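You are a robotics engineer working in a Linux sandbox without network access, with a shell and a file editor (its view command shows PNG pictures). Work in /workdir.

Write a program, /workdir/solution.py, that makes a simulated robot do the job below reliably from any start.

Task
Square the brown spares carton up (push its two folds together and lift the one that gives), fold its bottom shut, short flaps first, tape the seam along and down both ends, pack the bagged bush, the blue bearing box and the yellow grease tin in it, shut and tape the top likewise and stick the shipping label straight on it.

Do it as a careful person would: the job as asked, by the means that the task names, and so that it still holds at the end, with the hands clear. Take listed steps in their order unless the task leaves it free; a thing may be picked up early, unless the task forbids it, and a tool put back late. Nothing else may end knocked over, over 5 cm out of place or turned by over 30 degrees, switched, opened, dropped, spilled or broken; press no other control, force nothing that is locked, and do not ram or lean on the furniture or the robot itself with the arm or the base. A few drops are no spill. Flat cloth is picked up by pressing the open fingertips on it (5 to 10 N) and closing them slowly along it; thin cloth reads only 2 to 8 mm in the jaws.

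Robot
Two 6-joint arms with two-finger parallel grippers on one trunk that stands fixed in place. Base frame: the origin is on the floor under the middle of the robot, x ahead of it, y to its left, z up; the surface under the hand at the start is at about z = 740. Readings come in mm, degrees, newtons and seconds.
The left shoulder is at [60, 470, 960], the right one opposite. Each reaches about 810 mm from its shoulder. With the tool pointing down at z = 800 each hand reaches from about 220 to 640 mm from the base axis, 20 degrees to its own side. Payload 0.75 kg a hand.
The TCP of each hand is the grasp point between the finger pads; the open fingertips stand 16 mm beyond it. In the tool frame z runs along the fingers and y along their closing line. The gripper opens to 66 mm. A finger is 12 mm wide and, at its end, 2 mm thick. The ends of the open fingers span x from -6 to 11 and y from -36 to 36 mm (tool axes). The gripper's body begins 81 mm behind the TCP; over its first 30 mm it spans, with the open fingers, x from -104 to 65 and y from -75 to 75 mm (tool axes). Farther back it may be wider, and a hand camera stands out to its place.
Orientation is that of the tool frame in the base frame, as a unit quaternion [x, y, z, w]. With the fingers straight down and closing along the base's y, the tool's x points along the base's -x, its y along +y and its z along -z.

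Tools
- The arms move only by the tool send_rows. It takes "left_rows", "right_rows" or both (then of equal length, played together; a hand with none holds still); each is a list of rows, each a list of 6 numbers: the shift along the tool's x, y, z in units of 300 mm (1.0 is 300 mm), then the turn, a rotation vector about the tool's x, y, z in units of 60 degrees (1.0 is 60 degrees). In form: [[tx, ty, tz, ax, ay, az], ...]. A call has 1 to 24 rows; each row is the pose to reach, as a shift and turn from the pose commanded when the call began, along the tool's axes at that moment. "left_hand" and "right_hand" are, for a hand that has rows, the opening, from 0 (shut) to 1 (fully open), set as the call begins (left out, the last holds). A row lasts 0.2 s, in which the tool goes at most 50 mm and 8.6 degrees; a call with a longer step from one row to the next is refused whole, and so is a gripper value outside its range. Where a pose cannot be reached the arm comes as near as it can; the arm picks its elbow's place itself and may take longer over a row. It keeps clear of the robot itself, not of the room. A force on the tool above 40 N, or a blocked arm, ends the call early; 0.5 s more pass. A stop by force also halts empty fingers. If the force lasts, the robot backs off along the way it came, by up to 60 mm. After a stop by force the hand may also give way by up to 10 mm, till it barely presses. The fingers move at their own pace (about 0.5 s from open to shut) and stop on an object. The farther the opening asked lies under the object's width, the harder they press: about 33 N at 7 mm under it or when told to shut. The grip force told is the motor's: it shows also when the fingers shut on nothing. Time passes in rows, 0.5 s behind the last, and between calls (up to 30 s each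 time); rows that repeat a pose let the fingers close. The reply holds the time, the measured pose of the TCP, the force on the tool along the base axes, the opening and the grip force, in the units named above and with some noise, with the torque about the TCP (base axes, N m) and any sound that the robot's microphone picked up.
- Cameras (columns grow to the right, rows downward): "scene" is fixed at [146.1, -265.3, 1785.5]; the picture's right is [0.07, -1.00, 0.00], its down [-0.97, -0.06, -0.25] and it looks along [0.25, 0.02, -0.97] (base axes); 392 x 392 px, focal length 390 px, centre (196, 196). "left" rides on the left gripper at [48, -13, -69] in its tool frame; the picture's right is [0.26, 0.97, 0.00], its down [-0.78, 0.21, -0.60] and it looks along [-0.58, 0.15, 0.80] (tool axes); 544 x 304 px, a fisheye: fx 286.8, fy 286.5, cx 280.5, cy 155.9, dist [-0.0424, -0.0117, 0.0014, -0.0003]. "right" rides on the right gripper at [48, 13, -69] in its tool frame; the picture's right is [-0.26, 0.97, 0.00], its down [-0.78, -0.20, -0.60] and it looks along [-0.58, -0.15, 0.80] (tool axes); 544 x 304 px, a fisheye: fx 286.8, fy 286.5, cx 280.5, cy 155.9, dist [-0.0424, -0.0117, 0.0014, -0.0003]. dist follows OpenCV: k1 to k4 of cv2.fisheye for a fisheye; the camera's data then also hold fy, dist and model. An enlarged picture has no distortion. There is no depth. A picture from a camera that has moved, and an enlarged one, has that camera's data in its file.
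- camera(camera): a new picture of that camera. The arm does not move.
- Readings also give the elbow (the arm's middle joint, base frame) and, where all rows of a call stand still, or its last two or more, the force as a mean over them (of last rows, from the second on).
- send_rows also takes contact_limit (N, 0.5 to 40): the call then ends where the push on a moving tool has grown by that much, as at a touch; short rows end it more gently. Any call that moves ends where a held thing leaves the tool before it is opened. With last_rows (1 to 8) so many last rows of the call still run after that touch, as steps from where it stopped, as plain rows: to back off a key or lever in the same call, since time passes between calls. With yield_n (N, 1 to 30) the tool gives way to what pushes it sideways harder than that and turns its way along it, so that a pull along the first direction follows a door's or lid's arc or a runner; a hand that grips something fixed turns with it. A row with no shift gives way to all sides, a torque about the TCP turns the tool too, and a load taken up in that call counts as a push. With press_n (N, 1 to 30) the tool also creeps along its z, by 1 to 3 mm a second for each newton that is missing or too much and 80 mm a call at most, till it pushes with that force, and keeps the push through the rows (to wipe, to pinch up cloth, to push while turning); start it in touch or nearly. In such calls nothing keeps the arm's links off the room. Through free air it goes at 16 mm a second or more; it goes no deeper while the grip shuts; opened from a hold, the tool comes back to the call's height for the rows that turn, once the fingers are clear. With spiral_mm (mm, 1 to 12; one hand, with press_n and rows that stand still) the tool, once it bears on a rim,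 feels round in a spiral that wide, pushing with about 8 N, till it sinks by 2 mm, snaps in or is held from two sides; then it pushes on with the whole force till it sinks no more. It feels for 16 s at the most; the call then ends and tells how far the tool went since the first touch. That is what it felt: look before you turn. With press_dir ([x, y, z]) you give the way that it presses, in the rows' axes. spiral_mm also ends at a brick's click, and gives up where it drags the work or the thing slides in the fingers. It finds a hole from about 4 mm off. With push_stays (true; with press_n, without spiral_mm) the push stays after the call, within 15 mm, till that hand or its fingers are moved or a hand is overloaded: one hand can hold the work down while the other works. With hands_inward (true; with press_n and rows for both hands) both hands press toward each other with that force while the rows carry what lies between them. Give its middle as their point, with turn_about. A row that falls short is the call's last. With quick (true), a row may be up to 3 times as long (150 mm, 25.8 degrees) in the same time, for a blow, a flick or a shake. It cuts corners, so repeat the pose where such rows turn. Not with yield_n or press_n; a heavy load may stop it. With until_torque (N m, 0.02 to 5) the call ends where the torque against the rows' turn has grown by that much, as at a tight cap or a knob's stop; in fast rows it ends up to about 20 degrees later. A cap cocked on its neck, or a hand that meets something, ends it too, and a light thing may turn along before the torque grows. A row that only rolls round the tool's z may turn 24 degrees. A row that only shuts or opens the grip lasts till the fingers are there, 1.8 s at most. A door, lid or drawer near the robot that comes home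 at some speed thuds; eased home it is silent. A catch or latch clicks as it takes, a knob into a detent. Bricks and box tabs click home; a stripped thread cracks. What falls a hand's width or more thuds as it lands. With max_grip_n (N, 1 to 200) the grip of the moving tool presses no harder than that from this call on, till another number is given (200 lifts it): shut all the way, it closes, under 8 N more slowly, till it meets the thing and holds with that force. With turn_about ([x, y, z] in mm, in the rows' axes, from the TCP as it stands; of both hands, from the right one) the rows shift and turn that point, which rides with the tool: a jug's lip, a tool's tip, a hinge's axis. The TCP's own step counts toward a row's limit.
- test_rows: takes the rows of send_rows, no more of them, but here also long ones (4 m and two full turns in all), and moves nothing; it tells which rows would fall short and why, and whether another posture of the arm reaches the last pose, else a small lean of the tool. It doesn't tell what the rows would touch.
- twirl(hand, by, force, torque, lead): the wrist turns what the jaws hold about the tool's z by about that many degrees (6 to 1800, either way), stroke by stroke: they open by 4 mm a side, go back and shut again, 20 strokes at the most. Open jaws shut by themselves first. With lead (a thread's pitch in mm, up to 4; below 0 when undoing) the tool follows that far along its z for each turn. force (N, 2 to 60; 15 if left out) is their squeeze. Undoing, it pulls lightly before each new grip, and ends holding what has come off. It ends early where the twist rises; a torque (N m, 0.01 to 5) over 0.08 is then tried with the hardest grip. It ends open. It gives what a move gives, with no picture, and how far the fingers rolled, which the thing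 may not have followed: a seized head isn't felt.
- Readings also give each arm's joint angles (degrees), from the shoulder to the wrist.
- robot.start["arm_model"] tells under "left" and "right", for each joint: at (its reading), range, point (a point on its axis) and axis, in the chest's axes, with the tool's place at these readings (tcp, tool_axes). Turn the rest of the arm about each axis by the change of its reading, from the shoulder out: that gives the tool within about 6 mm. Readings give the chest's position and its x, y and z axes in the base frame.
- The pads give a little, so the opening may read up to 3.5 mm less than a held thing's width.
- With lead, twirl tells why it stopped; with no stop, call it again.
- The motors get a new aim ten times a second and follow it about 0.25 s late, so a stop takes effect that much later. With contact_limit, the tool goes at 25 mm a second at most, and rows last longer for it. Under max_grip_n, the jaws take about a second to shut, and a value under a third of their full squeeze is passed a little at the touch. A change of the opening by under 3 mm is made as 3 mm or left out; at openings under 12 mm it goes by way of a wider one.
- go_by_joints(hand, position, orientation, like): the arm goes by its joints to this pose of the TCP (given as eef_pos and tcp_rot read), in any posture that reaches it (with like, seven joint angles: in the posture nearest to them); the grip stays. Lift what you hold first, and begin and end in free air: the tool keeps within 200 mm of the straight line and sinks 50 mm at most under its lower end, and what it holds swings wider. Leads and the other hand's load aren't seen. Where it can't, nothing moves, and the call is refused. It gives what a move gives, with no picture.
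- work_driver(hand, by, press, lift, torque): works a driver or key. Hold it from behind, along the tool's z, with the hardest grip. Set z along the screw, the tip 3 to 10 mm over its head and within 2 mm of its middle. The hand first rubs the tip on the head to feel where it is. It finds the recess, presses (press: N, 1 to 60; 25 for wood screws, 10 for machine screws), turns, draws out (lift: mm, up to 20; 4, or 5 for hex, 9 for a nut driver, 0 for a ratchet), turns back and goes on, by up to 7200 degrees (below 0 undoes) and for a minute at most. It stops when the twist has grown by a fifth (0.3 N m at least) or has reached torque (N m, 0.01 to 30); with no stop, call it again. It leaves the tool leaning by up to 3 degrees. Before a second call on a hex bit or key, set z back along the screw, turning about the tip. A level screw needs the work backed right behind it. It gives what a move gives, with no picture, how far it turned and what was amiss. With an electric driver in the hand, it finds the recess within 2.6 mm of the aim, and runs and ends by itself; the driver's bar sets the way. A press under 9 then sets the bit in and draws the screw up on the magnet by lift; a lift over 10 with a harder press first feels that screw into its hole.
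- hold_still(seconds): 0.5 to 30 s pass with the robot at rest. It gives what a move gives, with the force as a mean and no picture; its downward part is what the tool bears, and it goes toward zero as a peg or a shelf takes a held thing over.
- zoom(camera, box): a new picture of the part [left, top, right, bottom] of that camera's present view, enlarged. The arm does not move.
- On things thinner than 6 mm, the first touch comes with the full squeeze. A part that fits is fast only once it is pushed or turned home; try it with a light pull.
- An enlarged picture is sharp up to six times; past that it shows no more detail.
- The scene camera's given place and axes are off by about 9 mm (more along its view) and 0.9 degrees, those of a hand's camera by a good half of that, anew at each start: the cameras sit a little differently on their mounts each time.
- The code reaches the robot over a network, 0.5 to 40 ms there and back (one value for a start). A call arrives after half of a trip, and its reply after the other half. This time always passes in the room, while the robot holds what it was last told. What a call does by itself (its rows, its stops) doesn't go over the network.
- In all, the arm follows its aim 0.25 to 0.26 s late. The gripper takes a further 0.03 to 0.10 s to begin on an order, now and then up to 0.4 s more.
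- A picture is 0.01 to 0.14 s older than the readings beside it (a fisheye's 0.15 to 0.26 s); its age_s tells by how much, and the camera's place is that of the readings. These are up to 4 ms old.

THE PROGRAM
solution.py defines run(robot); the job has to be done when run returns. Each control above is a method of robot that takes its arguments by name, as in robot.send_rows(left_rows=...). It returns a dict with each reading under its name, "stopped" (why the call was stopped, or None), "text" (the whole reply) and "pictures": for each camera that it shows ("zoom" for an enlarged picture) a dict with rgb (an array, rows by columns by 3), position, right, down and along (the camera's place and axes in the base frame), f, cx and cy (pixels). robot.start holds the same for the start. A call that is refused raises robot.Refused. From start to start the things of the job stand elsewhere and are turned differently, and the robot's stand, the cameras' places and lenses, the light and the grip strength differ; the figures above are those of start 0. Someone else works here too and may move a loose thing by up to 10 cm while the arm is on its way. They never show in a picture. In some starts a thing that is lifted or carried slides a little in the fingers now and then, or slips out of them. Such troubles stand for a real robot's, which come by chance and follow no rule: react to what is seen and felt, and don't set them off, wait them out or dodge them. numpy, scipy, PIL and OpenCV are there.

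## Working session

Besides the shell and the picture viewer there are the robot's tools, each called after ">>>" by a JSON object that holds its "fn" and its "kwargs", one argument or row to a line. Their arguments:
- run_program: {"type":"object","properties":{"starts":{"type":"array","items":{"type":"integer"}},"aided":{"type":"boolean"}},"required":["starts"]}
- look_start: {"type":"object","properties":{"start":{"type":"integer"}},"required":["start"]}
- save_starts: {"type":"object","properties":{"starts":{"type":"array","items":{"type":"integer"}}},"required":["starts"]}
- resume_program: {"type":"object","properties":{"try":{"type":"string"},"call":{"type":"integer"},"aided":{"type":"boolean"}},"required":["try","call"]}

Start 0 reads:
t: 0.0
left_eef_pos: [277.4, 79.1, 1059.7]
left_tcp_rot: [0.003, 1.0, 0.007, -0.003]
left_force: [0.0, -0.5, -0.2]
left_torque: [0.0, 0.0, -0.04]
left_grip_width: 66.0
left_grasp_force: 0.0
left_joint angles: [60.9, 18.6, 0.0, 64.8, 0.0, 97.4, 60.6]
left_elbow: [134.0, 337.1, 1225.0]
right_eef_pos: [394.7, -260.1, 1027.4]
right_tcp_rot: [-0.001, 1.0, -0.004, -0.007]
right_force: [1.0, 0.2, 0.1]
right_torque: [-0.03, 0.0, -0.02]
right_grip_width: 66.0
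right_grasp_force: 0.1
right_joint angles: [32.1, 7.7, 0.0, 86.5, 0.0, 86.7, 31.9]
right_elbow: [144.0, -417.1, 1249.0]
chest position: [0.1, -0.1, 960.0]
chest axes: [[1.0, -0.0002, 0.0], [0.0002, 1.0, 0.0], [0.0, 0.0, 1.0]]
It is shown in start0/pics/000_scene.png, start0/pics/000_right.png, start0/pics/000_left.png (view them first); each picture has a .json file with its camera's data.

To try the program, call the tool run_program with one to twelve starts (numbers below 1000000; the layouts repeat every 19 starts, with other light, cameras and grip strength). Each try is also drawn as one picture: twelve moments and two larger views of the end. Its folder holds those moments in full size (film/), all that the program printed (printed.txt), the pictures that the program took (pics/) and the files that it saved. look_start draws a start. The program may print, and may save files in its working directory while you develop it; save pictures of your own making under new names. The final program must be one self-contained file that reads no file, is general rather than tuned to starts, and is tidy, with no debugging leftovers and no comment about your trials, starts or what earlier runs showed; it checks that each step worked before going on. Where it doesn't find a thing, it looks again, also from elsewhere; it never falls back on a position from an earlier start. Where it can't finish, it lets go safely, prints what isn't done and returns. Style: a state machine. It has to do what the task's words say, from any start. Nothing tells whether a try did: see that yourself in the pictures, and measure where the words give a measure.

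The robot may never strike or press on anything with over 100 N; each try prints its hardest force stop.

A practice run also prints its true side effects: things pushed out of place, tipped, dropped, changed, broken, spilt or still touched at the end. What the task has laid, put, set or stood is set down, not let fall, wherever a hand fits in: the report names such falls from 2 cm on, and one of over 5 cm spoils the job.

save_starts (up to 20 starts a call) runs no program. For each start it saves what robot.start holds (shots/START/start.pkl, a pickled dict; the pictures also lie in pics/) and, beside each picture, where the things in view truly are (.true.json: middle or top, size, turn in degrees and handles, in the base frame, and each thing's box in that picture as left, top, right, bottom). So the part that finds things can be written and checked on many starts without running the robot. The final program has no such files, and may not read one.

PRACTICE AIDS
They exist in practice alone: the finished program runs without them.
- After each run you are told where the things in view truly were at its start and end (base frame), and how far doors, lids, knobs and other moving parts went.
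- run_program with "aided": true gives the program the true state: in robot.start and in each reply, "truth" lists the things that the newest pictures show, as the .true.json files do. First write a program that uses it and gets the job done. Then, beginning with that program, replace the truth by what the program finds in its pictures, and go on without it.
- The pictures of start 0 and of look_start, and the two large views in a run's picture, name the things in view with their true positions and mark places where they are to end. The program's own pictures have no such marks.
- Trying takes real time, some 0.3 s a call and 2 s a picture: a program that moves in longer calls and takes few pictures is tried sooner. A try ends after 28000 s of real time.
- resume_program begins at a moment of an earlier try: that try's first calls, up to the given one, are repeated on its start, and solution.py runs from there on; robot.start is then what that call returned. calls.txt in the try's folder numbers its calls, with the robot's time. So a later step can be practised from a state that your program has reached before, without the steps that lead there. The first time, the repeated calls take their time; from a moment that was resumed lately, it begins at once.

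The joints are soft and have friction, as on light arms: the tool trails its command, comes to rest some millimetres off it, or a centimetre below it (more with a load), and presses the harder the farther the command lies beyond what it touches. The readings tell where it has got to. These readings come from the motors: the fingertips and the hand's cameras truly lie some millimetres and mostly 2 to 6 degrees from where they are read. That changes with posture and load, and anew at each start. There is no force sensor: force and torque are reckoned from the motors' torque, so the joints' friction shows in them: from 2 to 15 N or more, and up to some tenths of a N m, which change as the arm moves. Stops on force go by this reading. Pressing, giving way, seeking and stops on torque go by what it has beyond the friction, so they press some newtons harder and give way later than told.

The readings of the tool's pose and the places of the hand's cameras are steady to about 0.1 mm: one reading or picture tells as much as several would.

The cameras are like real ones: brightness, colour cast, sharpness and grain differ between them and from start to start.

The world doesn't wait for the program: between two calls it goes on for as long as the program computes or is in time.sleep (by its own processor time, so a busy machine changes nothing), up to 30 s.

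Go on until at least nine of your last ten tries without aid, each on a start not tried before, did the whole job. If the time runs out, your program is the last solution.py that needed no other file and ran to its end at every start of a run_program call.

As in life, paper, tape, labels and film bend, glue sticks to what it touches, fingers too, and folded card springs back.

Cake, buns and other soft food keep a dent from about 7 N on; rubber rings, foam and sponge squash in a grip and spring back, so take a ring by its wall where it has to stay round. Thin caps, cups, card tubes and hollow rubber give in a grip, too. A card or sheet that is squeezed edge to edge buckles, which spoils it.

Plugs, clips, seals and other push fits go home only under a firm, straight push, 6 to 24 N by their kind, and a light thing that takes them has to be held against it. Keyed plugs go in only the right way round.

```bash
cd /workdir; ls -laR . | head -50; cat start0/pics/*.json; nproc; free -g; python3 -V
```

```text
.:
total 16
drwxr-xr-x  4 agent agent 4096 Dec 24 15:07 .
drwxr-xr-x 22 root  root  4096 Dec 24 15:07 ..
drwxr-xr-x  2 agent agent 4096 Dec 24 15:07 pics
drwxr-xr-x  3 agent agent 4096 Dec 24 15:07 start0

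./pics:
total 8
drwxr-xr-x 2 agent agent 4096 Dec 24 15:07 .
drwxr-xr-x 4 agent agent 4096 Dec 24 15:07 ..

./start0:
total 12
drwxr-xr-x 3 agent agent 4096 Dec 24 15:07 .
drwxr-xr-x 4 agent agent 4096 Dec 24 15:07 ..
drwxr-xr-x 2 agent agent 4096 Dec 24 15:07 pics

./start0/pics:
total 772
drwxr-xr-x 2 agent agent   4096 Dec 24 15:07 .
drwxr-xr-x 3 agent agent   4096 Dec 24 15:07 ..
-rw-r--r-- 1 agent agent    273 Jan  1  1970 000_left.json
-rw-r--r-- 1 agent agent 286094 Jan  1  1970 000_left.png
-rw-r--r-- 1 agent agent    274 Jan  1  1970 000_right.json
-rw-r--r-- 1 agent agent 234393 Jan  1  1970 000_right.png
-rw-r--r-- 1 agent agent    196 Jan  1  1970 000_scene.json
-rw-r--r-- 1 agent agent 242893 Jan  1  1970 000_scene.png
{"position": [229.5, 64.4, 1128.9], "right": [-0.2507, 0.9679, 0.0154], "down": [0.7804, 0.1927, 0.5949], "along": [0.5728, 0.1611, -0.8037], "f": 286.8, "cx": 280.5, "cy": 155.9, "fy": 286.5, "dist": [-0.0424, -0.0117, 0.0014, -0.0003], "model": "fisheye", "age_s": 0.254}{"position": [347.1, -246.7, 1097.5], "right": [0.2532, 0.9673, -0.0113], "down": [0.7834, -0.1983, 0.589], "along": [0.5676, -0.158, -0.808], "f": 286.8, "cx": 280.5, "cy": 155.9, "fy": 286.5, "dist": [-0.0424, -0.0117, 0.0014, -0.0003], "model": "fisheye", "age_s": 0.202}{"position": [146.1, -265.3, 1785.5], "right": [0.067, -0.9978, 0.0], "down": [-0.9655, -0.0649, -0.2523], "along": [0.2518, 0.0169, -0.9676], "f": 389.6, "cx": 196.0, "cy": 196.0, "age_s": 0.034}2
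               total        used        free      shared  buff/cache   available
Mem:               3           0           3           0           0           3
Swap:              0           0           0
Python 3.13.15
```

View /workdir/start0/pics/000_scene.png

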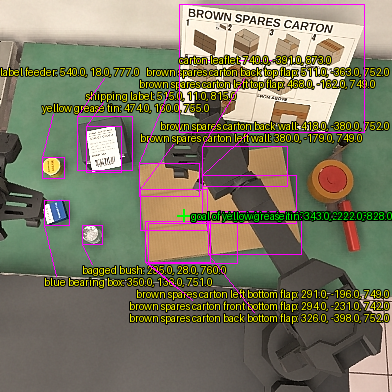

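View /workdir/start0/pics/000_right.png

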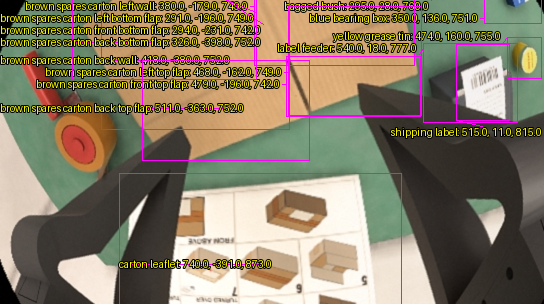

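View /workdir/start0/pics/000_left.png

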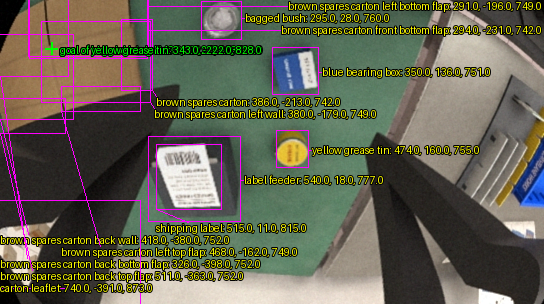

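>>> {"fn": "save_starts", "kwargs": {
  "starts": [0,1,2,3,4,5,6,7,8,9,10,11,12,13,14,15,16,17,18]
}}

```text
shots/0: start.pkl, pics/000_scene.true.json, pics/000_right.true.json, pics/000_left.true.json
shots/1: start.pkl, pics/000_scene.true.json, pics/000_right.true.json, pics/000_left.true.json
shots/2: start.pkl, pics/000_scene.true.json, pics/000_right.true.json, pics/000_left.true.json
shots/3: start.pkl, pics/000_scene.true.json, pics/000_right.true.json, pics/000_left.true.json
shots/4: start.pkl, pics/000_scene.true.json, pics/000_right.true.json, pics/000_left.true.json
shots/5: start.pkl, pics/000_scene.true.json, pics/000_right.true.json, pics/000_left.true.json
shots/6: start.pkl, pics/000_scene.true.json, pics/000_right.true.json, pics/000_left.true.json
shots/7: start.pkl, pics/000_scene.true.json, pics/000_right.true.json, pics/000_left.true.json
shots/8: start.pkl, pics/000_scene.true.json, pics/000_right.true.json, pics/000_left.true.json
shots/9: start.pkl, pics/000_scene.true.json, pics/000_right.true.json, pics/000_left.true.json
shots/10: start.pkl, pics/000_scene.true.json, pics/000_right.true.json, pics/000_left.true.json
shots/11: start.pkl, pics/000_scene.true.json, pics/000_right.true.json, pics/000_left.true.json
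shots/12: start.pkl, pics/000_scene.true.json, pics/000_right.true.json, pics/000_left.true.json
shots/13: start.pkl, pics/000_scene.true.json, pics/000_right.true.json, pics/000_left.true.json
shots/14: start.pkl, pics/000_scene.true.json, pics/000_right.true.json, pics/000_left.true.json
shots/15: start.pkl, pics/000_scene.true.json, pics/000_right.true.json, pics/000_left.true.json
shots/16: start.pkl, pics/000_scene.true.json, pics/000_right.true.json, pics/000_left.true.json
shots/17: start.pkl, pics/000_scene.true.json, pics/000_right.true.json, pics/000_left.true.json
shots/18: start.pkl, pics/000_scene.true.json, pics/000_right.true.json, pics/000_left.true.json
```

```bash
cd /workdir; ls shots/0 shots/0/pics; cat shots/0/pics/000_scene.true.json; echo; python3 -c "
import pickle
d=pickle.load(open('shots/0/start.pkl','rb'))
for k,v in d.items():
    if k=='pictures':
        for c,p in v.items(): print(c,{a:(b.shape if hasattr(b,'shape') and a=='rgb' else b) for a,b in p.items()})
    else: print(k,v)
"; pip list 2>/dev/null
```

```text
shots/0:
pics
start.pkl

shots/0/pics:
000_left.json
000_left.png
000_left.true.json
000_right.json
000_right.png
000_right.true.json
000_scene.json
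000_scene.png
000_scene.true.json
{"time_s": 0.0, "things": [{"name": "brown spares carton", "centre": [386.0, -213.0, 742.0], "size": [240.0, 101.0, 4.0], "yaw": -79.0, "tilt": 0, "foot_top_z": [740.0, 743.0]}, {"name": "bagged bush", "centre": [295.0, 28.0, 760.0], "size": [42.0, 42.0, 40.0], "yaw": -78.0, "tilt": 0, "foot_top_z": [740.0, 780.0], "box": [82, 225, 102, 244]}, {"name": "brown spares carton inside", "top": [343.0, -222.0, 828.0], "size": [228.0, 158.0], "yaw": -79.0}, {"name": "blue bearing box", "centre": [350.0, 136.0, 751.0], "size": [52.0, 52.0, 22.0], "yaw": -157.0, "tilt": 0, "foot_top_z": [740.0, 762.0], "box": [44, 200, 69, 225]}, {"name": "yellow grease tin", "centre": [474.0, 160.0, 755.0], "size": [50.0, 50.0, 30.0], "yaw": 13.0, "tilt": 0, "foot_top_z": [740.0, 770.0], "box": [42, 157, 64, 178]}, {"name": "shipping label", "centre": [515.0, 11.0, 815.0], "size": [76.0, 114.0, 0.0], "yaw": -75.0, "tilt": 0, "foot_top_z": [814.0, 816.0], "box": [86, 126, 121, 172]}, {"name": "brown spares carton left wall", "centre": [380.0, -179.0, 749.0], "moves": "turns", "axis": [-0.98, -0.19, 0.0], "pivot": [396.0, -262.0, 750.0], "now": 2.0, "shut_open": [90.0, 0.0], "box": [140, 189, 207, 230]}, {"name": "brown spares carton back wall", "centre": [418.0, -380.0, 752.0], "moves": "turns", "axis": [-0.98, -0.19, 0.0], "pivot": [441.0, -498.0, 750.0], "now": 178.0, "shut_open": [90.0, 0.0], "box": [202, 175, 296, 223]}, {"name": "brown spares carton left bottom flap", "centre": [291.0, -196.0, 749.0], "handles": [[262.0, -229.0, 750.0]], "moves": "turns", "axis": [0.19, -0.98, 0.03], "pivot": [334.0, -188.0, 749.0], "now": 0.0, "shut_open": [90.0, 0.0], "box": [145, 221, 210, 262]}, {"name": "brown spares carton front bottom flap", "centre": [294.0, -231.0,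 742.0], "handles": [[253.0, -199.0, 742.0]], "moves": "turns", "axis": [-0.19, 0.98, 0.0], "pivot": [337.0, -223.0, 742.0], "now": 0.0, "shut_open": [90.0, 0.0], "box": [148, 223, 237, 263]}, {"name": "brown spares carton left top flap", "centre": [468.0, -162.0, 749.0], "handles": [[502.0, -156.0, 749.0]], "moves": "turns", "axis": [-0.19, 0.98, -0.03], "pivot": [426.0, -170.0, 749.0], "now": 0.0, "shut_open": [90.0, 0.0], "box": [139, 163, 199, 196]}, {"name": "brown spares carton front top flap", "centre": [479.0, -196.0, 742.0], "handles": [[513.0, -189.0, 742.0]], "moves": "turns", "axis": [0.19, -0.98, 0.0], "pivot": [436.0, -204.0, 742.0], "now": 0.0, "shut_open": [90.0, 0.0]}, {"name": "brown spares carton back bottom flap", "centre": [326.0, -398.0, 752.0], "handles": [[299.0, -443.0, 752.0]], "moves": "turns", "axis": [0.19, -0.98, 0.0], "pivot": [369.0, -390.0, 752.0], "now": 0.0, "shut_open": [90.0, 0.0], "box": [208, 211, 301, 254]}, {"name": "brown spares carton back top flap", "centre": [511.0, -363.0, 752.0], "handles": [[545.0, -356.0, 752.0]], "moves": "turns", "axis": [-0.19, 0.98, 0.0], "pivot": [468.0, -371.0, 752.0], "now": 0.0, "shut_open": [90.0, 0.0], "box": [202, 146, 287, 186]}, {"name": "label feeder", "centre": [540.0, 18.0, 777.0], "size": [120.0, 118.0, 75.0], "yaw": -75.0, "tilt": 0, "foot_top_z": [740.0, 815.0], "box": [77, 116, 132, 170]}, {"name": "carton leaflet", "centre": [740.0, -391.0, 873.0], "size": [420.0, 193.0, 265.0], "yaw": -95.0, "tilt": 0, "foot_top_z": [740.0, 1005.0], "box": [179, 4, 364, 132]}]}
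stopped None
text t: 0.0
left_eef_pos: [277.4, 79.1, 1059.7]
left_tcp_rot: [0.003, 1.0, 0.007, -0.003]
left_force: [0.0, -0.5, -0.2]
left_torque: [0.0, 0.0, -0.04]
left_grip_width: 66.0
left_grasp_force: 0.0
left_joint angles: [60.9, 18.6, 0.0, 64.8, 0.0, 97.4, 60.6]
left_elbow: [134.0, 337.1, 1225.0]
right_eef_pos: [394.7, -260.1, 1027.4]
right_tcp_rot: [-0.001, 1.0, -0.004, -0.007]
right_force: [1.0, 0.2, 0.1]
right_torque: [-0.03, 0.0, -0.02]
right_grip_width: 66.0
right_grasp_force: 0.1
right_joint angles: [32.1, 7.7, 0.0, 86.5, 0.0, 86.7, 31.9]
right_elbow: [144.0, -417.1, 1249.0]
chest position: [0.1, -0.1, 960.0]
chest axes: [[1.0, -0.0002, 0.0], [0.0002, 1.0, 0.0], [0.0, 0.0, 1.0]]
t 0.0
left_eef_pos [277.4, 79.1, 1059.7]
left_tcp_rot [0.003, 1.0, 0.007, -0.003]
left_force [0.0, -0.5, -0.2]
left_torque [0.0, 0.0, -0.04]
left_grip_width 66.0
left_grasp_force 0.0
left_joint angles [60.9, 18.6, 0.0, 64.8, 0.0, 97.4, 60.6]
left_elbow [134.0, 337.1, 1225.0]
right_eef_pos [394.7, -260.1, 1027.4]
right_tcp_rot [-0.001, 1.0, -0.004, -0.007]
right_force [1.0, 0.2, 0.1]
right_torque [-0.03, 0.0, -0.02]
right_grip_width 66.0
right_grasp_force 0.1
right_joint angles [32.1, 7.7, 0.0, 86.5, 0.0, 86.7, 31.9]
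right_elbow [144.0, -417.1, 1249.0]
chest position [0.1, -0.1, 960.0]
chest axes [[1.0, -0.0002, 0.0], [0.0002, 1.0, 0.0], [0.0, 0.0, 1.0]]
scene {'position': array([ 146.1, -265.3, 1785.5]), 'right': array([ 0.067 , -0.9978,  0.    ]), 'down': array([-0.9655, -0.0649, -0.2523]), 'along': array([ 0.2518,  0.0169, -0.9676]), 'f': 389.6, 'cx': 196.0, 'cy': 196.0, 'age_s': 0.034, 'rgb': (392, 392, 3)}
right {'position': array([ 347.1, -246.7, 1097.5]), 'right': array([ 0.2532,  0.9673, -0.0113]), 'down': array([ 0.7834, -0.1983,  0.589 ]), 'along': array([ 0.5676, -0.158 , -0.808 ]), 'f': 286.8, 'cx': 280.5, 'cy': 155.9, 'fy': 286.5, 'dist': array([-0.0424, -0.0117,  0.0014, -0.0003]), 'model': 'fisheye', 'age_s': 0.202, 'rgb': (304, 544, 3)}
left {'position': array([ 229.5,   64.4, 1128.9]), 'right': array([-0.2507,  0.9679,  0.0154]), 'down': array([0.7804, 0.1927, 0.5949]), 'along': array([ 0.5728,  0.1611, -0.8037]), 'f': 286.8, 'cx': 280.5, 'cy': 155.9, 'fy': 286.5, 'dist': array([-0.0424, -0.0117,  0.0014, -0.0003]), 'model': 'fisheye', 'age_s': 0.254, 'rgb': (304, 544, 3)}
arm_model {'left': {'at': [60.91, 18.63, 0.0, 64.84, 0.04, 97.42, 60.56], 'range': [[-175.0, 175.0], [-104.0, 70.0], [0.0, 0.0], [2.0, 178.0], [-175.0, 175.0], [-105.0, 126.0], [-175.0, 175.0]], 'point': [[60.0, 470.0, -48.0], [60.0, 470.0, 0.0], [60.0, 470.0, 0.0], [134.0, 336.9, 265.3], [230.6, 163.3, 288.0], [278.9, 76.5, 299.4], [278.1, 77.9, 194.7]], 'axis': [[0.0, 0.0, -1.0], [0.8739, 0.4862, 0.0], [0.0, 0.0, 0.0], [0.8739, 0.4862, 0.0], [-0.483, 0.8682, -0.1138], [0.8739, 0.4861, -0.0007], [0.0081, -0.0132, 0.9999]], 'slides': [False, False, False, False, False, False, False], 'tcp': [277.4, 79.1, 99.7], 'tool_axes': [[-1.0, 0.0054, 0.0074], [0.0055, 0.9999, 0.0132], [-0.0073, 0.0132, -0.9999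]]}, 'right': {'at': [32.13, 7.72, 0.0, 86.5, -0.02, 86.74, 31.94], 'range': [[-175.0, 175.0], [-104.0, 70.0], [0.0, 0.0], [2.0, 178.0], [-175.0, 175.0], [-105.0, 126.0], [-175.0, 175.0]], 'point': [[60.0, -470.0, -48.1], [60.0, -470.0, 0.0], [60.0, -470.0, 0.0], [144.1, -417.2, 289.3], [313.0, -311.1, 274.6], [397.5, -258.1, 267.2], [396.0, -259.1, 162.5]], 'axis': [[0.0, 0.0, 1.0], [-0.5318, 0.8469, 0.0], [0.0, 0.0, 0.0], [-0.5318, 0.8469, 0.0], [0.8446, 0.5303, -0.0736], [-0.5318, 0.8469, -0.0003], [-0.014, -0.0092, -0.9999]], 'slides': [False, False, False, False, False, False, False], 'tcp': [394.8, -259.9, 67.5], 'tool_axes': [[-0.9999, -0.0025, 0.0133], [-0.0026, 1.0, -0.0092], [-0.0132, -0.0092, -0.9999]]}}
```

```bash
cd /workdir; mkdir -p tmp; cat > tmp/mont.py <<'E'
import pickle,cv2,numpy as np,json
ims=[]
for s in range(19):
    d=pickle.load(open(f'shots/{s}/start.pkl','rb'))
    im=d['pictures']['scene']['rgb'][:,:,::-1].copy()
    cv2.putText(im,str(s),(5,20),0,0.7,(0,0,255),2)
    ims.append(im)
    print(s,d['pictures']['scene']['position'],d['pictures']['scene']['along'],d['pictures']['scene']['f'],d['left_eef_pos'],d['right_eef_pos'],d['chest position'])
ims.append(ims[0]*0)
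for k in range(2):
    sub=ims[k*12:(k+1)*12]
    while len(sub)<12: sub.append(ims[0]*0)
    cv2.imwrite(f'tmp/m{k}.png',np.vstack([np.hstack(sub[i*4:i*4+4]) for i in range(3)]))
d=pickle.load(open(f'shots/0/start.pkl','rb'))
for c in ['scene','left','right']:
    cv2.imwrite(f'tmp/s0_{c}.png',cv2.resize(d['pictures'][c]['rgb'][:,:,::-1],None,fx=3,fy=3,interpolation=cv2.INTER_CUBIC))
for s in range(19):
    T={}
    for c in ['scene','left','right']:
        for t in json.load(open(f'shots/{s}/pics/000_{c}.true.json'))['things']: T[t['name']]=t
    print(s)
    for n,t in T.items():
        if 'flap' in n: continue
        print('   ',n,t.get('centre',t.get('top')),t.get('size'),t.get('yaw'),t.get('pivot',''),t.get('now',''))
E
python3 tmp/mont.py
```

```text
0 [ 146.1 -265.3 1785.5] [ 0.2518  0.0169 -0.9676] 389.6 [277.4, 79.1, 1059.7] [394.7, -260.1, 1027.4] [0.1, -0.1, 960.0]
1 [  74.1  -16.6 1693.9] [ 0.3846 -0.1227 -0.9149] 500.0 [334.1, 113.2, 1017.0] [371.6, -189.1, 975.0] [0.0, -0.1, 960.0]
2 [ 129.   126.6 1721. ] [ 0.1823 -0.3597 -0.9151] 447.2 [342.6, 83.0, 972.3] [346.5, -233.6, 1056.8] [-0.2, 0.1, 960.2]
3 [ 128.   350.5 2062.8] [ 0.2007 -0.321  -0.9256] 513.3 [304.5, 179.6, 1064.1] [323.3, -139.9, 1030.4] [0.1, -0.1, 959.9]
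4 [ 235.5  -60.3 1840.7] [ 0.1112 -0.0043 -0.9938] 399.6 [267.5, 109.2, 1070.8] [376.5, -176.8, 981.8] [0.0, 0.1, 960.0]
5 [ 262.1   89.5 1751.7] [ 0.1488 -0.309  -0.9393] 419.0 [339.7, 93.0, 1004.5] [342.4, -239.2, 1048.6] [-0.1, 0.0, 960.0]
6 [ 136.6 -154.7 1765.6] [ 0.244   0.0047 -0.9698] 462.1 [284.8, 43.8, 1050.4] [356.3, -217.9, 1069.1] [-0.2, 0.1, 960.0]
7 [ 282.3  -97.  1767.6] [ 0.1717 -0.0458 -0.9841] 411.7 [332.8, 115.3, 994.9] [352.7, -223.0, 1006.5] [0.0, -0.1, 959.9]
8 [   3.  -270.5 1721.4] [ 0.3596  0.089  -0.9289] 427.8 [288.2, 5.5, 1061.6] [367.1, -376.2, 986.8] [0.1, 0.1, 960.1]
9 [  27.5  -11.3 1746.8] [ 0.3374 -0.1126 -0.9346] 494.1 [333.4, 113.1, 981.1] [466.2, -334.6, 1014.5] [0.1, -0.1, 960.0]
10 [ 281.3  -55.5 1772. ] [ 0.28   -0.2051 -0.9378] 478.2 [349.0, 46.8, 1001.6] [359.0, -290.2, 993.7] [0.1, 0.1, 959.7]
11 [ 134.6 -239.2 1766.1] [ 0.3148  0.0578 -0.9474] 404.2 [345.8, 68.5, 1033.9] [410.4, -322.4, 1062.1] [0.1, 0.1, 960.1]
12 [-129.   293.3 1656. ] [ 0.376  -0.4322 -0.8197] 464.8 [348.6, 48.3, 1019.1] [323.8, -264.7, 1069.5] [0.0, 0.1, 960.0]
13 [  82.2  -54.1 2125.7] [ 0.2365 -0.0186 -0.9715] 538.5 [333.6, 113.9, 993.1] [316.7, -156.0, 1043.7] [0.0, 0.2, 960.1]
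14 [ 270.2  -12.6 1785.8] [ 0.1391 -0.2105 -0.9676] 396.7 [285.6, 35.7, 1043.8] [409.5, -293.1, 1044.1] [-0.1, -0.1, 960.0]
15 [ -16.   -28.5 1739. ] [ 0.3584  0.0346 -0.9329] 452.5 [472.1, 315.1, 976.8] [287.9, -21.5, 1034.2] [0.1, 0.1, 960.1]
16 [ 189.7 -102.4 1792.9] [ 0.2716 -0.2108 -0.939 ] 443.3 [350.0, 38.5, 985.2] [376.3, -418.3, 1068.2] [-0.0, 0.2, 960.0]
17 [  79.9 -349.3 2084.8] [ 0.2534  0.1375 -0.9575] 524.0 [285.1, 43.0, 1052.7] [398.2, -333.8, 983.1] [0.0, 0.1, 960.0]
18 [ 255.2  -80.4 1753.4] [ 0.1124 -0.0395 -0.9929] 400.9 [334.1, 112.0, 991.0] [387.4, -151.9, 951.5] [0.0, -0.1, 959.9]
0
    brown spares carton [386.0, -213.0, 742.0] [240.0, 101.0, 4.0] -79.0  
    bagged bush [295.0, 28.0, 760.0] [42.0, 42.0, 40.0] -78.0  
    brown spares carton inside [343.0, -222.0, 828.0] [228.0, 158.0] -79.0  
    blue bearing box [350.0, 136.0, 751.0] [52.0, 52.0, 22.0] -157.0  
    yellow grease tin [474.0, 160.0, 755.0] [50.0, 50.0, 30.0] 13.0  
    shipping label [515.0, 11.0, 815.0] [76.0, 114.0, 0.0] -75.0  
    brown spares carton left wall [380.0, -179.0, 749.0] None None [396.0, -262.0, 750.0] 2.0
    brown spares carton back wall [418.0, -380.0, 752.0] None None [441.0, -498.0, 750.0] 178.0
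    label feeder [540.0, 18.0, 777.0] [120.0, 118.0, 75.0] -75.0  
    carton leaflet [740.0, -391.0, 873.0] [420.0, 193.0, 265.0] -95.0  
1
    bagged bush [269.0, 177.0, 760.0] [42.0, 42.0, 40.0] 1.0  
    brown spares carton inside [365.0, -146.0, 828.0] [228.0, 158.0] -111.0  
    blue bearing box [232.0, -16.0, 751.0] [52.0, 52.0, 22.0] -180.0  
    yellow grease tin [282.0, 89.0, 755.0] [50.0, 50.0, 30.0] -171.0  
    shipping label [418.0, 45.0, 815.0] [76.0, 114.0, 0.0] -91.0  
    brown spares carton left wall [419.0, -129.0, 749.0] None None [389.0, -209.0, 750.0] 2.0
    brown spares carton back wall [347.0, -321.0, 752.0] None None [305.0, -433.0, 750.0] 178.0
    label feeder [444.0, 45.0, 777.0] [120.0, 118.0, 75.0] -91.0  
    carton leaflet [727.0, -214.0, 873.0] [420.0, 193.0, 265.0] -86.0  
2
    brown spares carton [354.0, -200.0, 742.0] [240.0, 101.0, 4.0] -99.0  
    bagged bush [319.0, 103.0, 760.0] [42.0, 42.0, 40.0] -63.0  
    brown spares carton inside [310.0, -193.0, 828.0] [228.0, 158.0] -99.0  
    blue bearing box [318.0, 8.0, 751.0] [52.0, 52.0, 22.0] -166.0  
    yellow grease tin [414.0, 170.0, 755.0] [50.0, 50.0, 30.0] -103.0  
    shipping label [454.0, 10.0, 815.0] [76.0, 114.0, 0.0] -93.0  
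    label feeder [480.0, 8.0, 777.0] [120.0, 118.0, 75.0] -93.0  
    brown spares carton left wall [359.0, -165.0, 749.0] None None [346.0, -249.0, 750.0] 2.0
    brown spares carton back wall [327.0, -368.0, 752.0] None None [308.0, -486.0, 750.0] 178.0
    carton leaflet [643.0, -319.0, 873.0] [420.0, 193.0, 265.0] -91.0  
3
    brown spares carton [420.0, -95.0, 742.0] [240.0, 101.0, 4.0] -90.0  
    bagged bush [327.0, 292.0, 760.0] [42.0, 42.0, 40.0] -130.0  
    brown spares carton inside [375.0, -95.0, 828.0] [228.0, 158.0] -90.0  
    blue bearing box [441.0, 125.0, 751.0] [52.0, 52.0, 22.0] -31.0  
    yellow grease tin [447.0, 219.0, 755.0] [50.0, 50.0, 30.0] 13.0  
    shipping label [550.0, 130.0, 815.0] [76.0, 114.0, 0.0] -90.0  
    brown spares carton left wall [420.0, -60.0, 749.0] None None [420.0, -145.0, 750.0] 2.0
    brown spares carton back wall [420.0, -265.0, 752.0] None None [420.0, -385.0, 750.0] 178.0
    label feeder [576.0, 130.0, 777.0] [120.0, 118.0, 75.0] -90.0  
4
    brown spares carton [344.0, -136.0, 742.0] [240.0, 101.0, 4.0] -80.0  
    bagged bush [350.0, 161.0, 760.0] [42.0, 42.0, 40.0] -141.0  
    brown spares carton inside [300.0, -144.0, 828.0] [228.0, 158.0] -80.0  
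    blue bearing box [393.0, 317.0, 751.0] [52.0, 52.0, 22.0] -76.0  
    yellow grease tin [508.0, 260.0, 755.0] [50.0, 50.0, 30.0] -148.0  
    shipping label [480.0, 119.0, 815.0] [76.0, 114.0, 0.0] -104.0  
    brown spares carton left wall [338.0, -101.0, 749.0] None None [353.0, -185.0, 750.0] 2.0
    brown spares carton back wall [373.0, -304.0, 752.0] None None [393.0, -422.0, 750.0] 178.0
    label feeder [505.0, 113.0, 777.0] [120.0, 118.0, 75.0] -104.0  
    red tape gun [452.0, -519.0, 769.0] [307.0, 125.0, 58.0] 20.0  
5
    brown spares carton [420.0, -195.0, 742.0] [240.0, 101.0, 4.0] -90.0  
    bagged bush [473.0, 161.0, 760.0] [42.0, 42.0, 40.0] -51.0  
    brown spares carton inside [375.0, -195.0, 828.0] [228.0, 158.0] -90.0  
    blue bearing box [450.0, 46.0, 751.0] [52.0, 52.0, 22.0] 78.0  
    yellow grease tin [334.0, 78.0, 755.0] [50.0, 50.0, 30.0] 122.0  
    shipping label [550.0, 30.0, 815.0] [76.0, 114.0, 0.0] -90.0  
    brown spares carton left wall [420.0, -160.0, 749.0] None None [420.0, -245.0, 750.0] 2.0
    brown spares carton back wall [420.0, -365.0, 752.0] None None [420.0, -485.0, 750.0] 178.0
    label feeder [576.0, 30.0, 777.0] [120.0, 118.0, 75.0] -90.0  
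6
    brown spares carton [370.0, -195.0, 742.0] [240.0, 101.0, 4.0] -90.0  
    bagged bush [402.0, 0.0, 760.0] [42.0, 42.0, 40.0] -69.0  
    brown spares carton inside [325.0, -195.0, 828.0] [228.0, 158.0] -90.0  
    blue bearing box [260.0, 67.0, 751.0] [52.0, 52.0, 22.0] -171.0  
    yellow grease tin [333.0, 157.0, 755.0] [50.0, 50.0, 30.0] 83.0  
    shipping label [500.0, 30.0, 815.0] [76.0, 114.0, 0.0] -90.0  
    brown spares carton left wall [370.0, -160.0, 749.0] None None [370.0, -245.0, 750.0] 2.0
    brown spares carton back wall [370.0, -365.0, 752.0] None None [370.0, -485.0, 750.0] 178.0
    label feeder [526.0, 30.0, 777.0] [120.0, 118.0, 75.0] -90.0  
7
    brown spares carton [420.0, -145.0, 742.0] [240.0, 101.0, 4.0] -90.0  
    bagged bush [479.0, 24.0, 760.0] [42.0, 42.0, 40.0] 2.0  
    brown spares carton inside [375.0, -145.0, 828.0] [228.0, 158.0] -90.0  
    blue bearing box [333.0, 129.0, 751.0] [52.0, 52.0, 22.0] 61.0  
    yellow grease tin [444.0, 146.0, 755.0] [50.0, 50.0, 30.0] 51.0  
    shipping label [550.0, 80.0, 815.0] [76.0, 114.0, 0.0] -90.0  
    brown spares carton back wall [420.0, -315.0, 752.0] None None [420.0, -435.0, 750.0] 178.0
    brown spares carton left wall [420.0, -110.0, 749.0] None None [420.0, -195.0, 750.0] 2.0
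    label feeder [576.0, 80.0, 777.0] [120.0, 118.0, 75.0] -90.0  
    red tape gun [449.0, -566.0, 769.0] [307.0, 125.0, 58.0] 10.0  
8
    brown spares carton [355.0, -274.0, 742.0] [240.0, 101.0, 4.0] -77.0  
    bagged bush [329.0, 3.0, 760.0] [42.0, 42.0, 40.0] -66.0  
    brown spares carton inside [311.0, -284.0, 828.0] [228.0, 158.0] -77.0  
    blue bearing box [396.0, -95.0, 751.0] [52.0, 52.0, 22.0] 105.0  
    yellow grease tin [284.0, 150.0, 755.0] [50.0, 50.0, 30.0] -85.0  
    shipping label [486.0, 5.0, 815.0] [76.0, 114.0, 0.0] -97.0  
    brown spares carton back wall [392.0, -440.0, 752.0] None None [418.0, -557.0, 750.0] 178.0
    brown spares carton left wall [347.0, -240.0, 749.0] None None [366.0, -323.0, 750.0] 2.0
    label feeder [512.0, 1.0, 777.0] [120.0, 118.0, 75.0] -97.0  
    red tape gun [445.0, -677.0, 769.0] [307.0, 125.0, 58.0] 24.0  
9
    brown spares carton [329.0, -169.0, 742.0] [240.0, 101.0, 4.0] -85.0  
    bagged bush [343.0, 62.0, 760.0] [42.0, 42.0, 40.0] -67.0  
    brown spares carton inside [284.0, -173.0, 828.0] [228.0, 158.0] -85.0  
    blue bearing box [235.0, 46.0, 751.0] [52.0, 52.0, 22.0] -34.0  
    yellow grease tin [375.0, 186.0, 755.0] [50.0, 50.0, 30.0] -47.0  
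    shipping label [499.0, 36.0, 815.0] [76.0, 114.0, 0.0] -77.0  
    label feeder [525.0, 42.0, 777.0] [120.0, 118.0, 75.0] -77.0  
    brown spares carton back wall [344.0, -338.0, 752.0] None None [355.0, -458.0, 750.0] 178.0
    carton leaflet [691.0, -328.0, 873.0] [420.0, 193.0, 265.0] -96.0  
    brown spares carton left wall [326.0, -134.0, 749.0] None None [333.0, -219.0, 750.0] 2.0
    red tape gun [348.0, -599.0, 769.0] [307.0, 125.0, 58.0] 13.0  
10
    brown spares carton [470.0, -245.0, 742.0] [240.0, 101.0, 4.0] -90.0  
    bagged bush [431.0, 41.0, 760.0] [42.0, 42.0, 40.0] -36.0  
    brown spares carton inside [425.0, -245.0, 828.0] [228.0, 158.0] -90.0  
    blue bearing box [551.0, 107.0, 751.0] [52.0, 52.0, 22.0] -136.0  
    yellow grease tin [454.0, 125.0, 755.0] [50.0, 50.0, 30.0] -27.0  
    shipping label [600.0, -20.0, 815.0] [76.0, 114.0, 0.0] -90.0  
    brown spares carton left wall [470.0, -210.0, 749.0] None None [470.0, -295.0, 750.0] 2.0
    brown spares carton back wall [470.0, -415.0, 752.0] None None [470.0, -535.0, 750.0] 178.0
    label feeder [626.0, -20.0, 777.0] [120.0, 118.0, 75.0] -90.0  
11
    brown spares carton [453.0, -194.0, 742.0] [240.0, 101.0, 4.0] -89.0  
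    bagged bush [462.0, 65.0, 760.0] [42.0, 42.0, 40.0] 175.0  
    brown spares carton inside [408.0, -195.0, 828.0] [228.0, 158.0] -89.0  
    blue bearing box [306.0, 42.0, 751.0] [52.0, 52.0, 22.0] -150.0  
    yellow grease tin [328.0, 162.0, 755.0] [50.0, 50.0, 30.0] -43.0  
    shipping label [588.0, 9.0, 815.0] [76.0, 114.0, 0.0] -71.0  
    brown spares carton back wall [456.0, -364.0, 752.0] None None [459.0, -484.0, 750.0] 178.0
    brown spares carton left wall [452.0, -159.0, 749.0] None None [454.0, -244.0, 750.0] 2.0
    label feeder [612.0, 18.0, 777.0] [120.0, 118.0, 75.0] -71.0  
    red tape gun [489.0, -577.0, 769.0] [307.0, 125.0, 58.0] -6.0  
12
    brown spares carton [278.0, -240.0, 742.0] [240.0, 101.0, 4.0] -89.0  
    bagged bush [275.0, 37.0, 760.0] [42.0, 42.0, 40.0] -65.0  
    brown spares carton inside [233.0, -241.0, 828.0] [228.0, 158.0] -89.0  
    blue bearing box [240.0, 118.0, 751.0] [52.0, 52.0, 22.0] -20.0  
    yellow grease tin [332.0, 224.0, 755.0] [50.0, 50.0, 30.0] 155.0  
    shipping label [378.0, 24.0, 815.0] [76.0, 114.0, 0.0] -74.0  
    label feeder [403.0, 31.0, 777.0] [120.0, 118.0, 75.0] -74.0  
    brown spares carton left wall [277.0, -205.0, 749.0] None None [279.0, -290.0, 750.0] 2.0
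    brown spares carton back wall [282.0, -410.0, 752.0] None None [285.0, -530.0, 750.0] 178.0
    carton leaflet [620.0, -392.0, 873.0] [420.0, 193.0, 265.0] -91.0  
13
    brown spares carton [370.0, -145.0, 742.0] [240.0, 101.0, 4.0] -90.0  
    bagged bush [369.0, 117.0, 760.0] [42.0, 42.0, 40.0] 138.0  
    brown spares carton inside [325.0, -145.0, 828.0] [228.0, 158.0] -90.0  
    blue bearing box [284.0, 238.0, 751.0] [52.0, 52.0, 22.0] -159.0  
    yellow grease tin [261.0, 49.0, 755.0] [50.0, 50.0, 30.0] -103.0  
    shipping label [500.0, 80.0, 815.0] [76.0, 114.0, 0.0] -90.0  
    label feeder [526.0, 80.0, 777.0] [120.0, 118.0, 75.0] -90.0  
    brown spares carton left wall [370.0, -110.0, 749.0] None None [370.0, -195.0, 750.0] 2.0
    brown spares carton back wall [370.0, -315.0, 752.0] None None [370.0, -435.0, 750.0] 178.0
14
    brown spares carton [402.0, -238.0, 742.0] [240.0, 101.0, 4.0] -99.0  
    bagged bush [594.0, -177.0, 760.0] [42.0, 42.0, 40.0] 57.0  
    brown spares carton inside [358.0, -231.0, 828.0] [228.0, 158.0] -99.0  
    blue bearing box [340.0, -8.0, 751.0] [52.0, 52.0, 22.0] 168.0  
    yellow grease tin [468.0, 214.0, 755.0] [50.0, 50.0, 30.0] 127.0  
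    shipping label [540.0, 14.0, 815.0] [76.0, 114.0, 0.0] -103.0  
    brown spares carton left wall [407.0, -203.0, 749.0] None None [394.0, -287.0, 750.0] 2.0
    brown spares carton back wall [376.0, -406.0, 752.0] None None [358.0, -525.0, 750.0] 178.0
    label feeder [565.0, 8.0, 777.0] [120.0, 118.0, 75.0] -103.0  
    carton leaflet [787.0, -298.0, 873.0] [420.0, 193.0, 265.0] -92.0  
15
    brown spares carton [320.0, -45.0, 742.0] [240.0, 101.0, 4.0] -90.0  
    bagged bush [311.0, 337.0, 760.0] [42.0, 42.0, 40.0] 94.0  
    brown spares carton inside [275.0, -45.0, 828.0] [228.0, 158.0] -90.0  
    blue bearing box [373.0, 262.0, 751.0] [52.0, 52.0, 22.0] -104.0  
    yellow grease tin [337.0, 143.0, 755.0] [50.0, 50.0, 30.0] -172.0  
    shipping label [450.0, 180.0, 815.0] [76.0, 114.0, 0.0] -90.0  
    label feeder [476.0, 180.0, 777.0] [120.0, 118.0, 75.0] -90.0  
    brown spares carton left wall [320.0, -10.0, 749.0] None None [320.0, -95.0, 750.0] 2.0
    brown spares carton back wall [320.0, -215.0, 752.0] None None [320.0, -335.0, 750.0] 178.0
16
    brown spares carton [390.0, -258.0, 742.0] [240.0, 101.0, 4.0] -87.0  
    bagged bush [390.0, -87.0, 760.0] [42.0, 42.0, 40.0] 17.0  
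    brown spares carton inside [346.0, -260.0, 828.0] [228.0, 158.0] -87.0  
    blue bearing box [437.0, 65.0, 751.0] [52.0, 52.0, 22.0] 22.0  
    yellow grease tin [299.0, -51.0, 755.0] [50.0, 50.0, 30.0] 149.0  
    shipping label [589.0, -56.0, 815.0] [76.0, 114.0, 0.0] -99.0  
    brown spares carton back wall [399.0, -427.0, 752.0] None None [406.0, -547.0, 750.0] 178.0
    brown spares carton left wall [389.0, -223.0, 749.0] None None [393.0, -307.0, 750.0] 2.0
    label feeder [615.0, -60.0, 777.0] [120.0, 118.0, 75.0] -99.0  
    red tape gun [460.0, -621.0, 769.0] [307.0, 125.0, 58.0] 30.0  
17
    brown spares carton [406.0, -205.0, 742.0] [240.0, 101.0, 4.0] -81.0  
    bagged bush [307.0, -25.0, 760.0] [42.0, 42.0, 40.0] 156.0  
    brown spares carton inside [361.0, -212.0, 828.0] [228.0, 158.0] -81.0  
    blue bearing box [303.0, 199.0, 751.0] [52.0, 52.0, 22.0] -69.0  
    yellow grease tin [389.0, 65.0, 755.0] [50.0, 50.0, 30.0] 44.0  
    shipping label [559.0, -54.0, 815.0] [76.0, 114.0, 0.0] -93.0  
    brown spares carton back wall [432.0, -373.0, 752.0] None None [450.0, -491.0, 750.0] 178.0
    brown spares carton left wall [400.0, -170.0, 749.0] None None [413.0, -254.0, 750.0] 2.0
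    red tape gun [435.0, -604.0, 769.0] [307.0, 125.0, 58.0] 3.0  
    carton leaflet [759.0, -300.0, 873.0] [420.0, 193.0, 265.0] -90.0  
18
    brown spares carton [380.0, -111.0, 742.0] [240.0, 101.0, 4.0] -80.0  
    bagged bush [367.0, 85.0, 760.0] [42.0, 42.0, 40.0] -115.0  
    brown spares carton inside [336.0, -118.0, 828.0] [228.0, 158.0] -80.0  
    blue bearing box [273.0, 157.0, 751.0] [52.0, 52.0, 22.0] -152.0  
    yellow grease tin [394.0, 191.0, 755.0] [50.0, 50.0, 30.0] 133.0  
    shipping label [535.0, 135.0, 815.0] [76.0, 114.0, 0.0] -120.0  
    brown spares carton left wall [374.0, -76.0, 749.0] None None [389.0, -160.0, 750.0] 2.0
    brown spares carton back wall [410.0, -278.0, 752.0] None None [431.0, -396.0, 750.0] 178.0
    label feeder [558.0, 122.0, 777.0] [120.0, 118.0, 75.0] -120.0  
    carton leaflet [723.0, -277.0, 873.0] [420.0, 193.0, 265.0] -101.0  
```

View /workdir/tmp/m0.png

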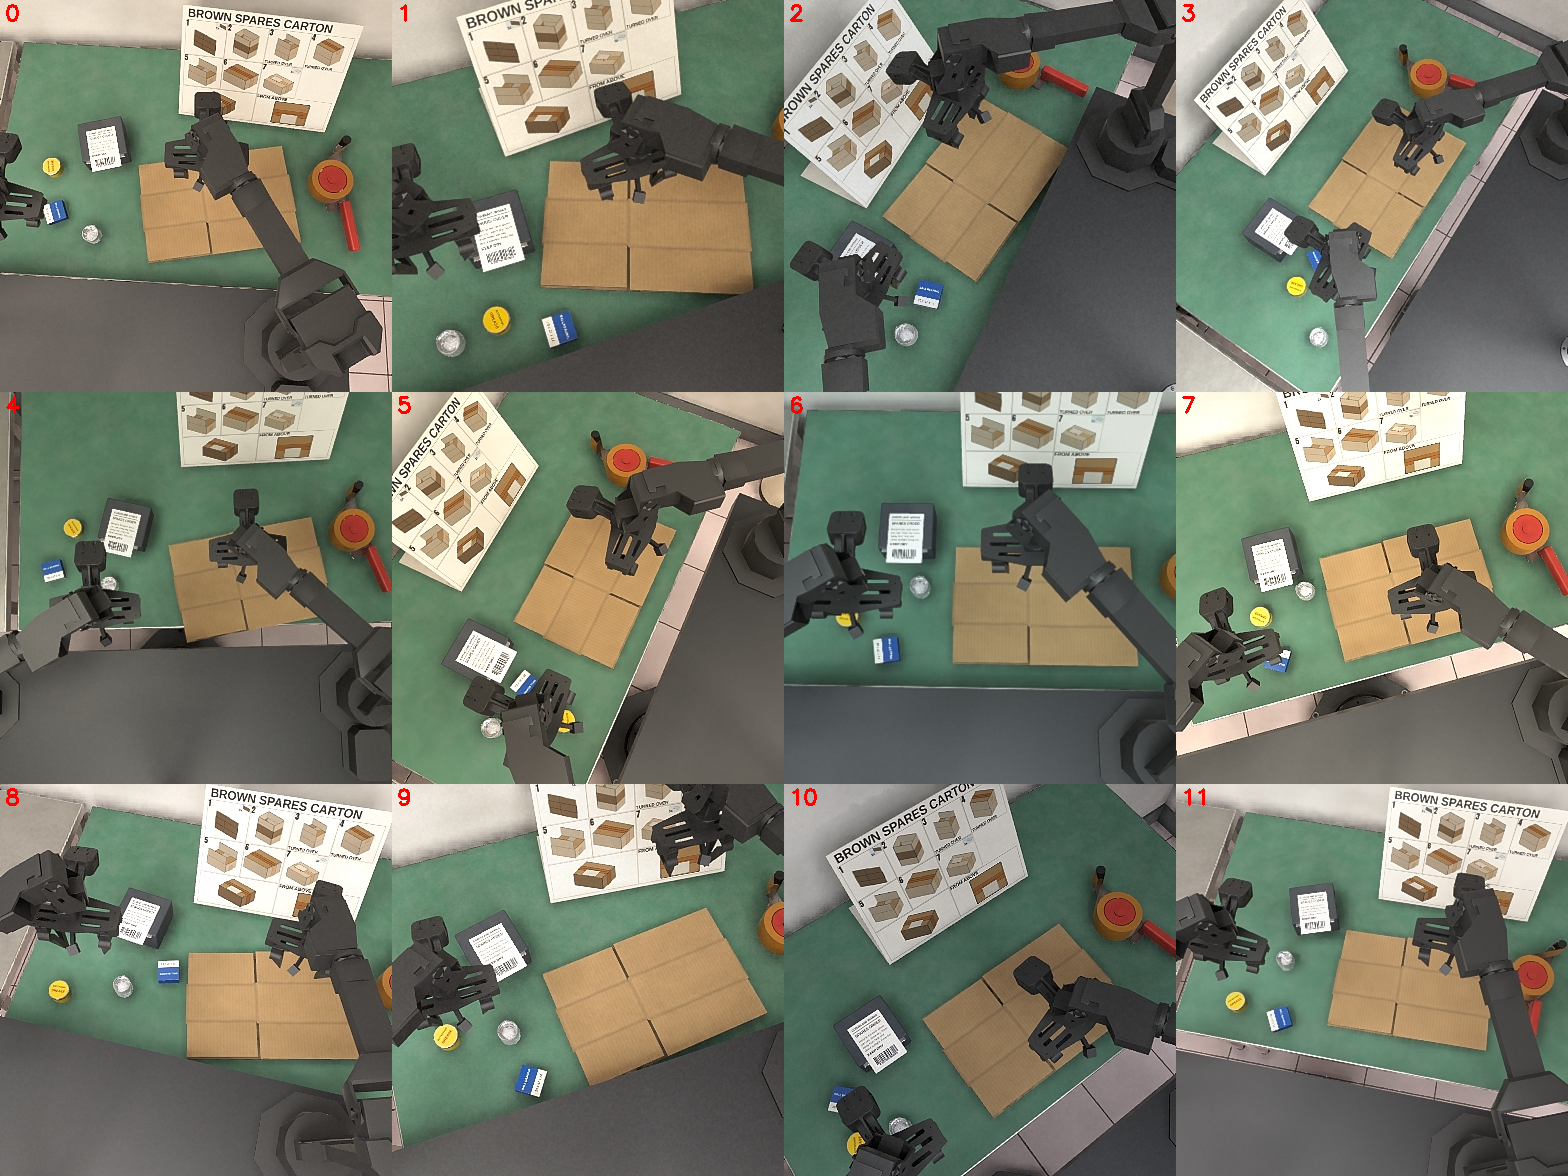

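View /workdir/tmp/m1.png

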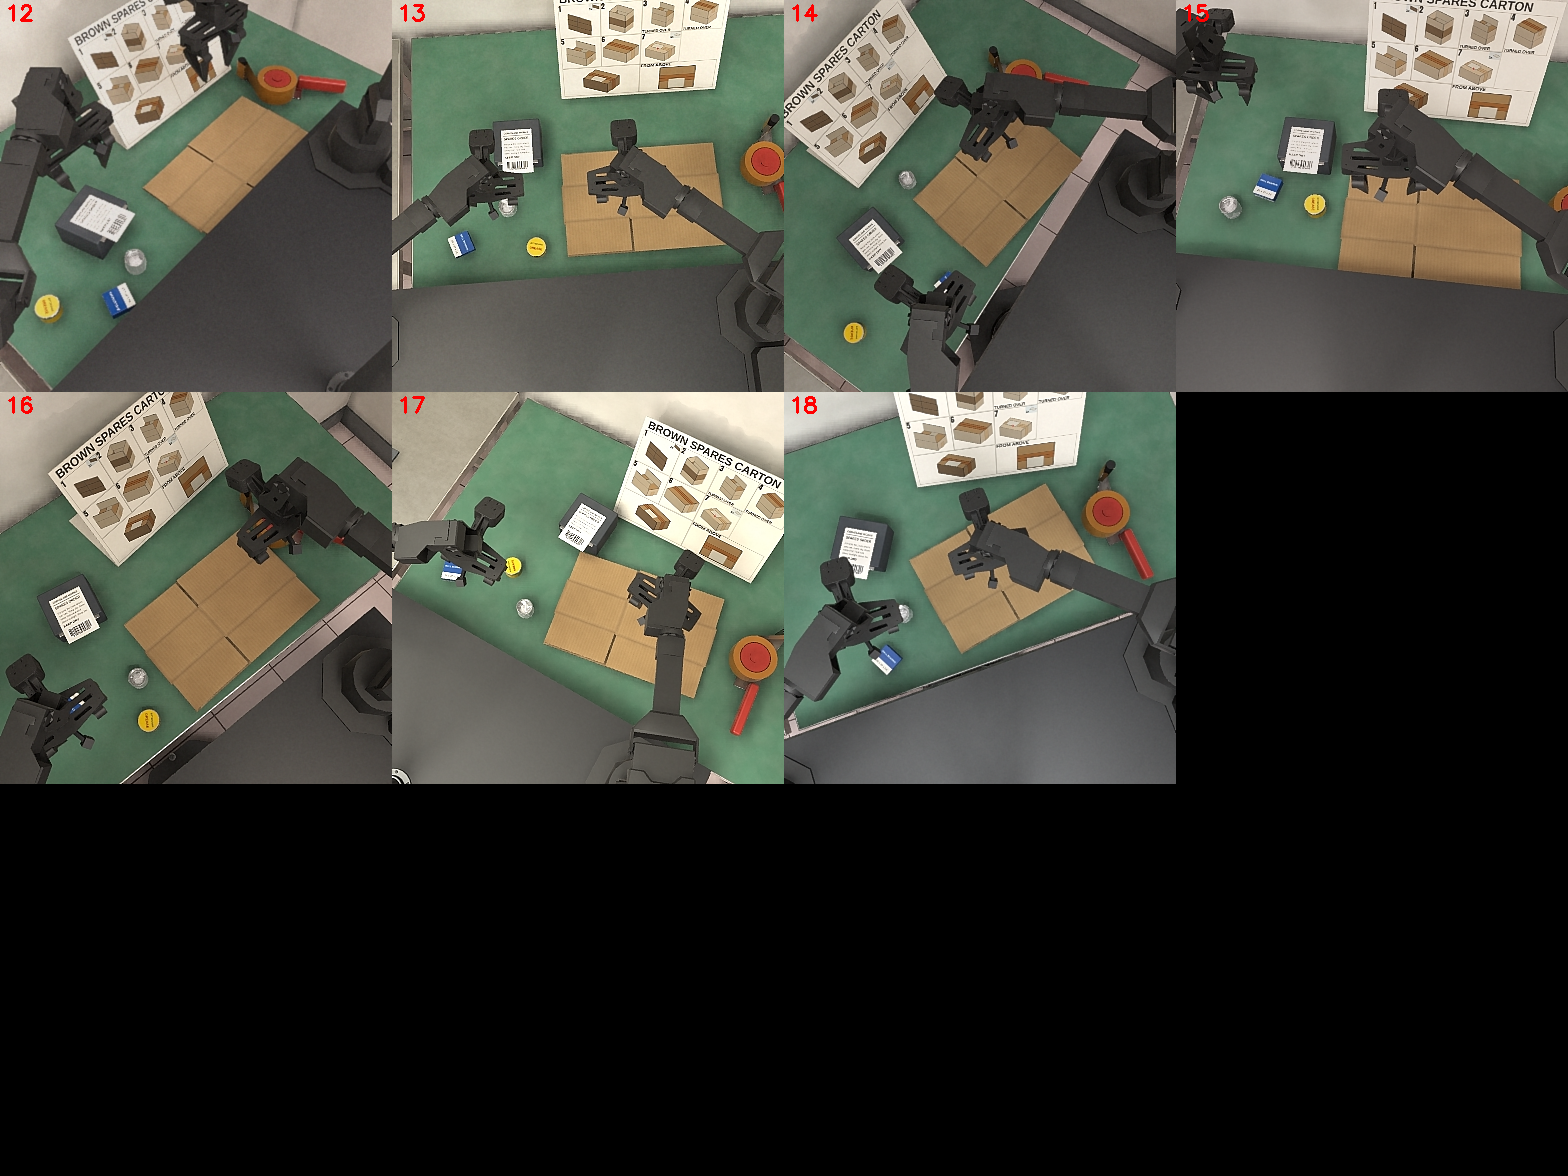

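```bash
cd /workdir; cat > solution.py <<'E'
import numpy as np, cv2
def run(robot):
    print([m for m in dir(robot) if not m.startswith('_')])
    def z(cam,box,name):
        r=robot.zoom(camera=cam,box=box)
        p=r['pictures']['zoom']
        print(name,p['rgb'].shape,{k:v for k,v in p.items() if k!='rgb'})
        cv2.imwrite(name+'.png',p['rgb'][:,:,::-1])
        return r
    r=z('scene',[175,0,365,135],'leaf')
    print(r['text'])
    print(r.get('truth'))
    z('scene',[180,20,275,115],'leaf1')
    z('scene',[265,20,360,125],'leaf2')
    z('scene',[280,130,392,260],'gun')
    z('scene',[70,105,140,180],'feeder')
    z('scene',[30,150,120,250],'items')
    z('right',[100,150,420,304],'leafr')
    z('right',[0,30,150,200],'gunr')
    z('left',[120,110,270,240],'feederl')
E
```

```text
(no output)
```

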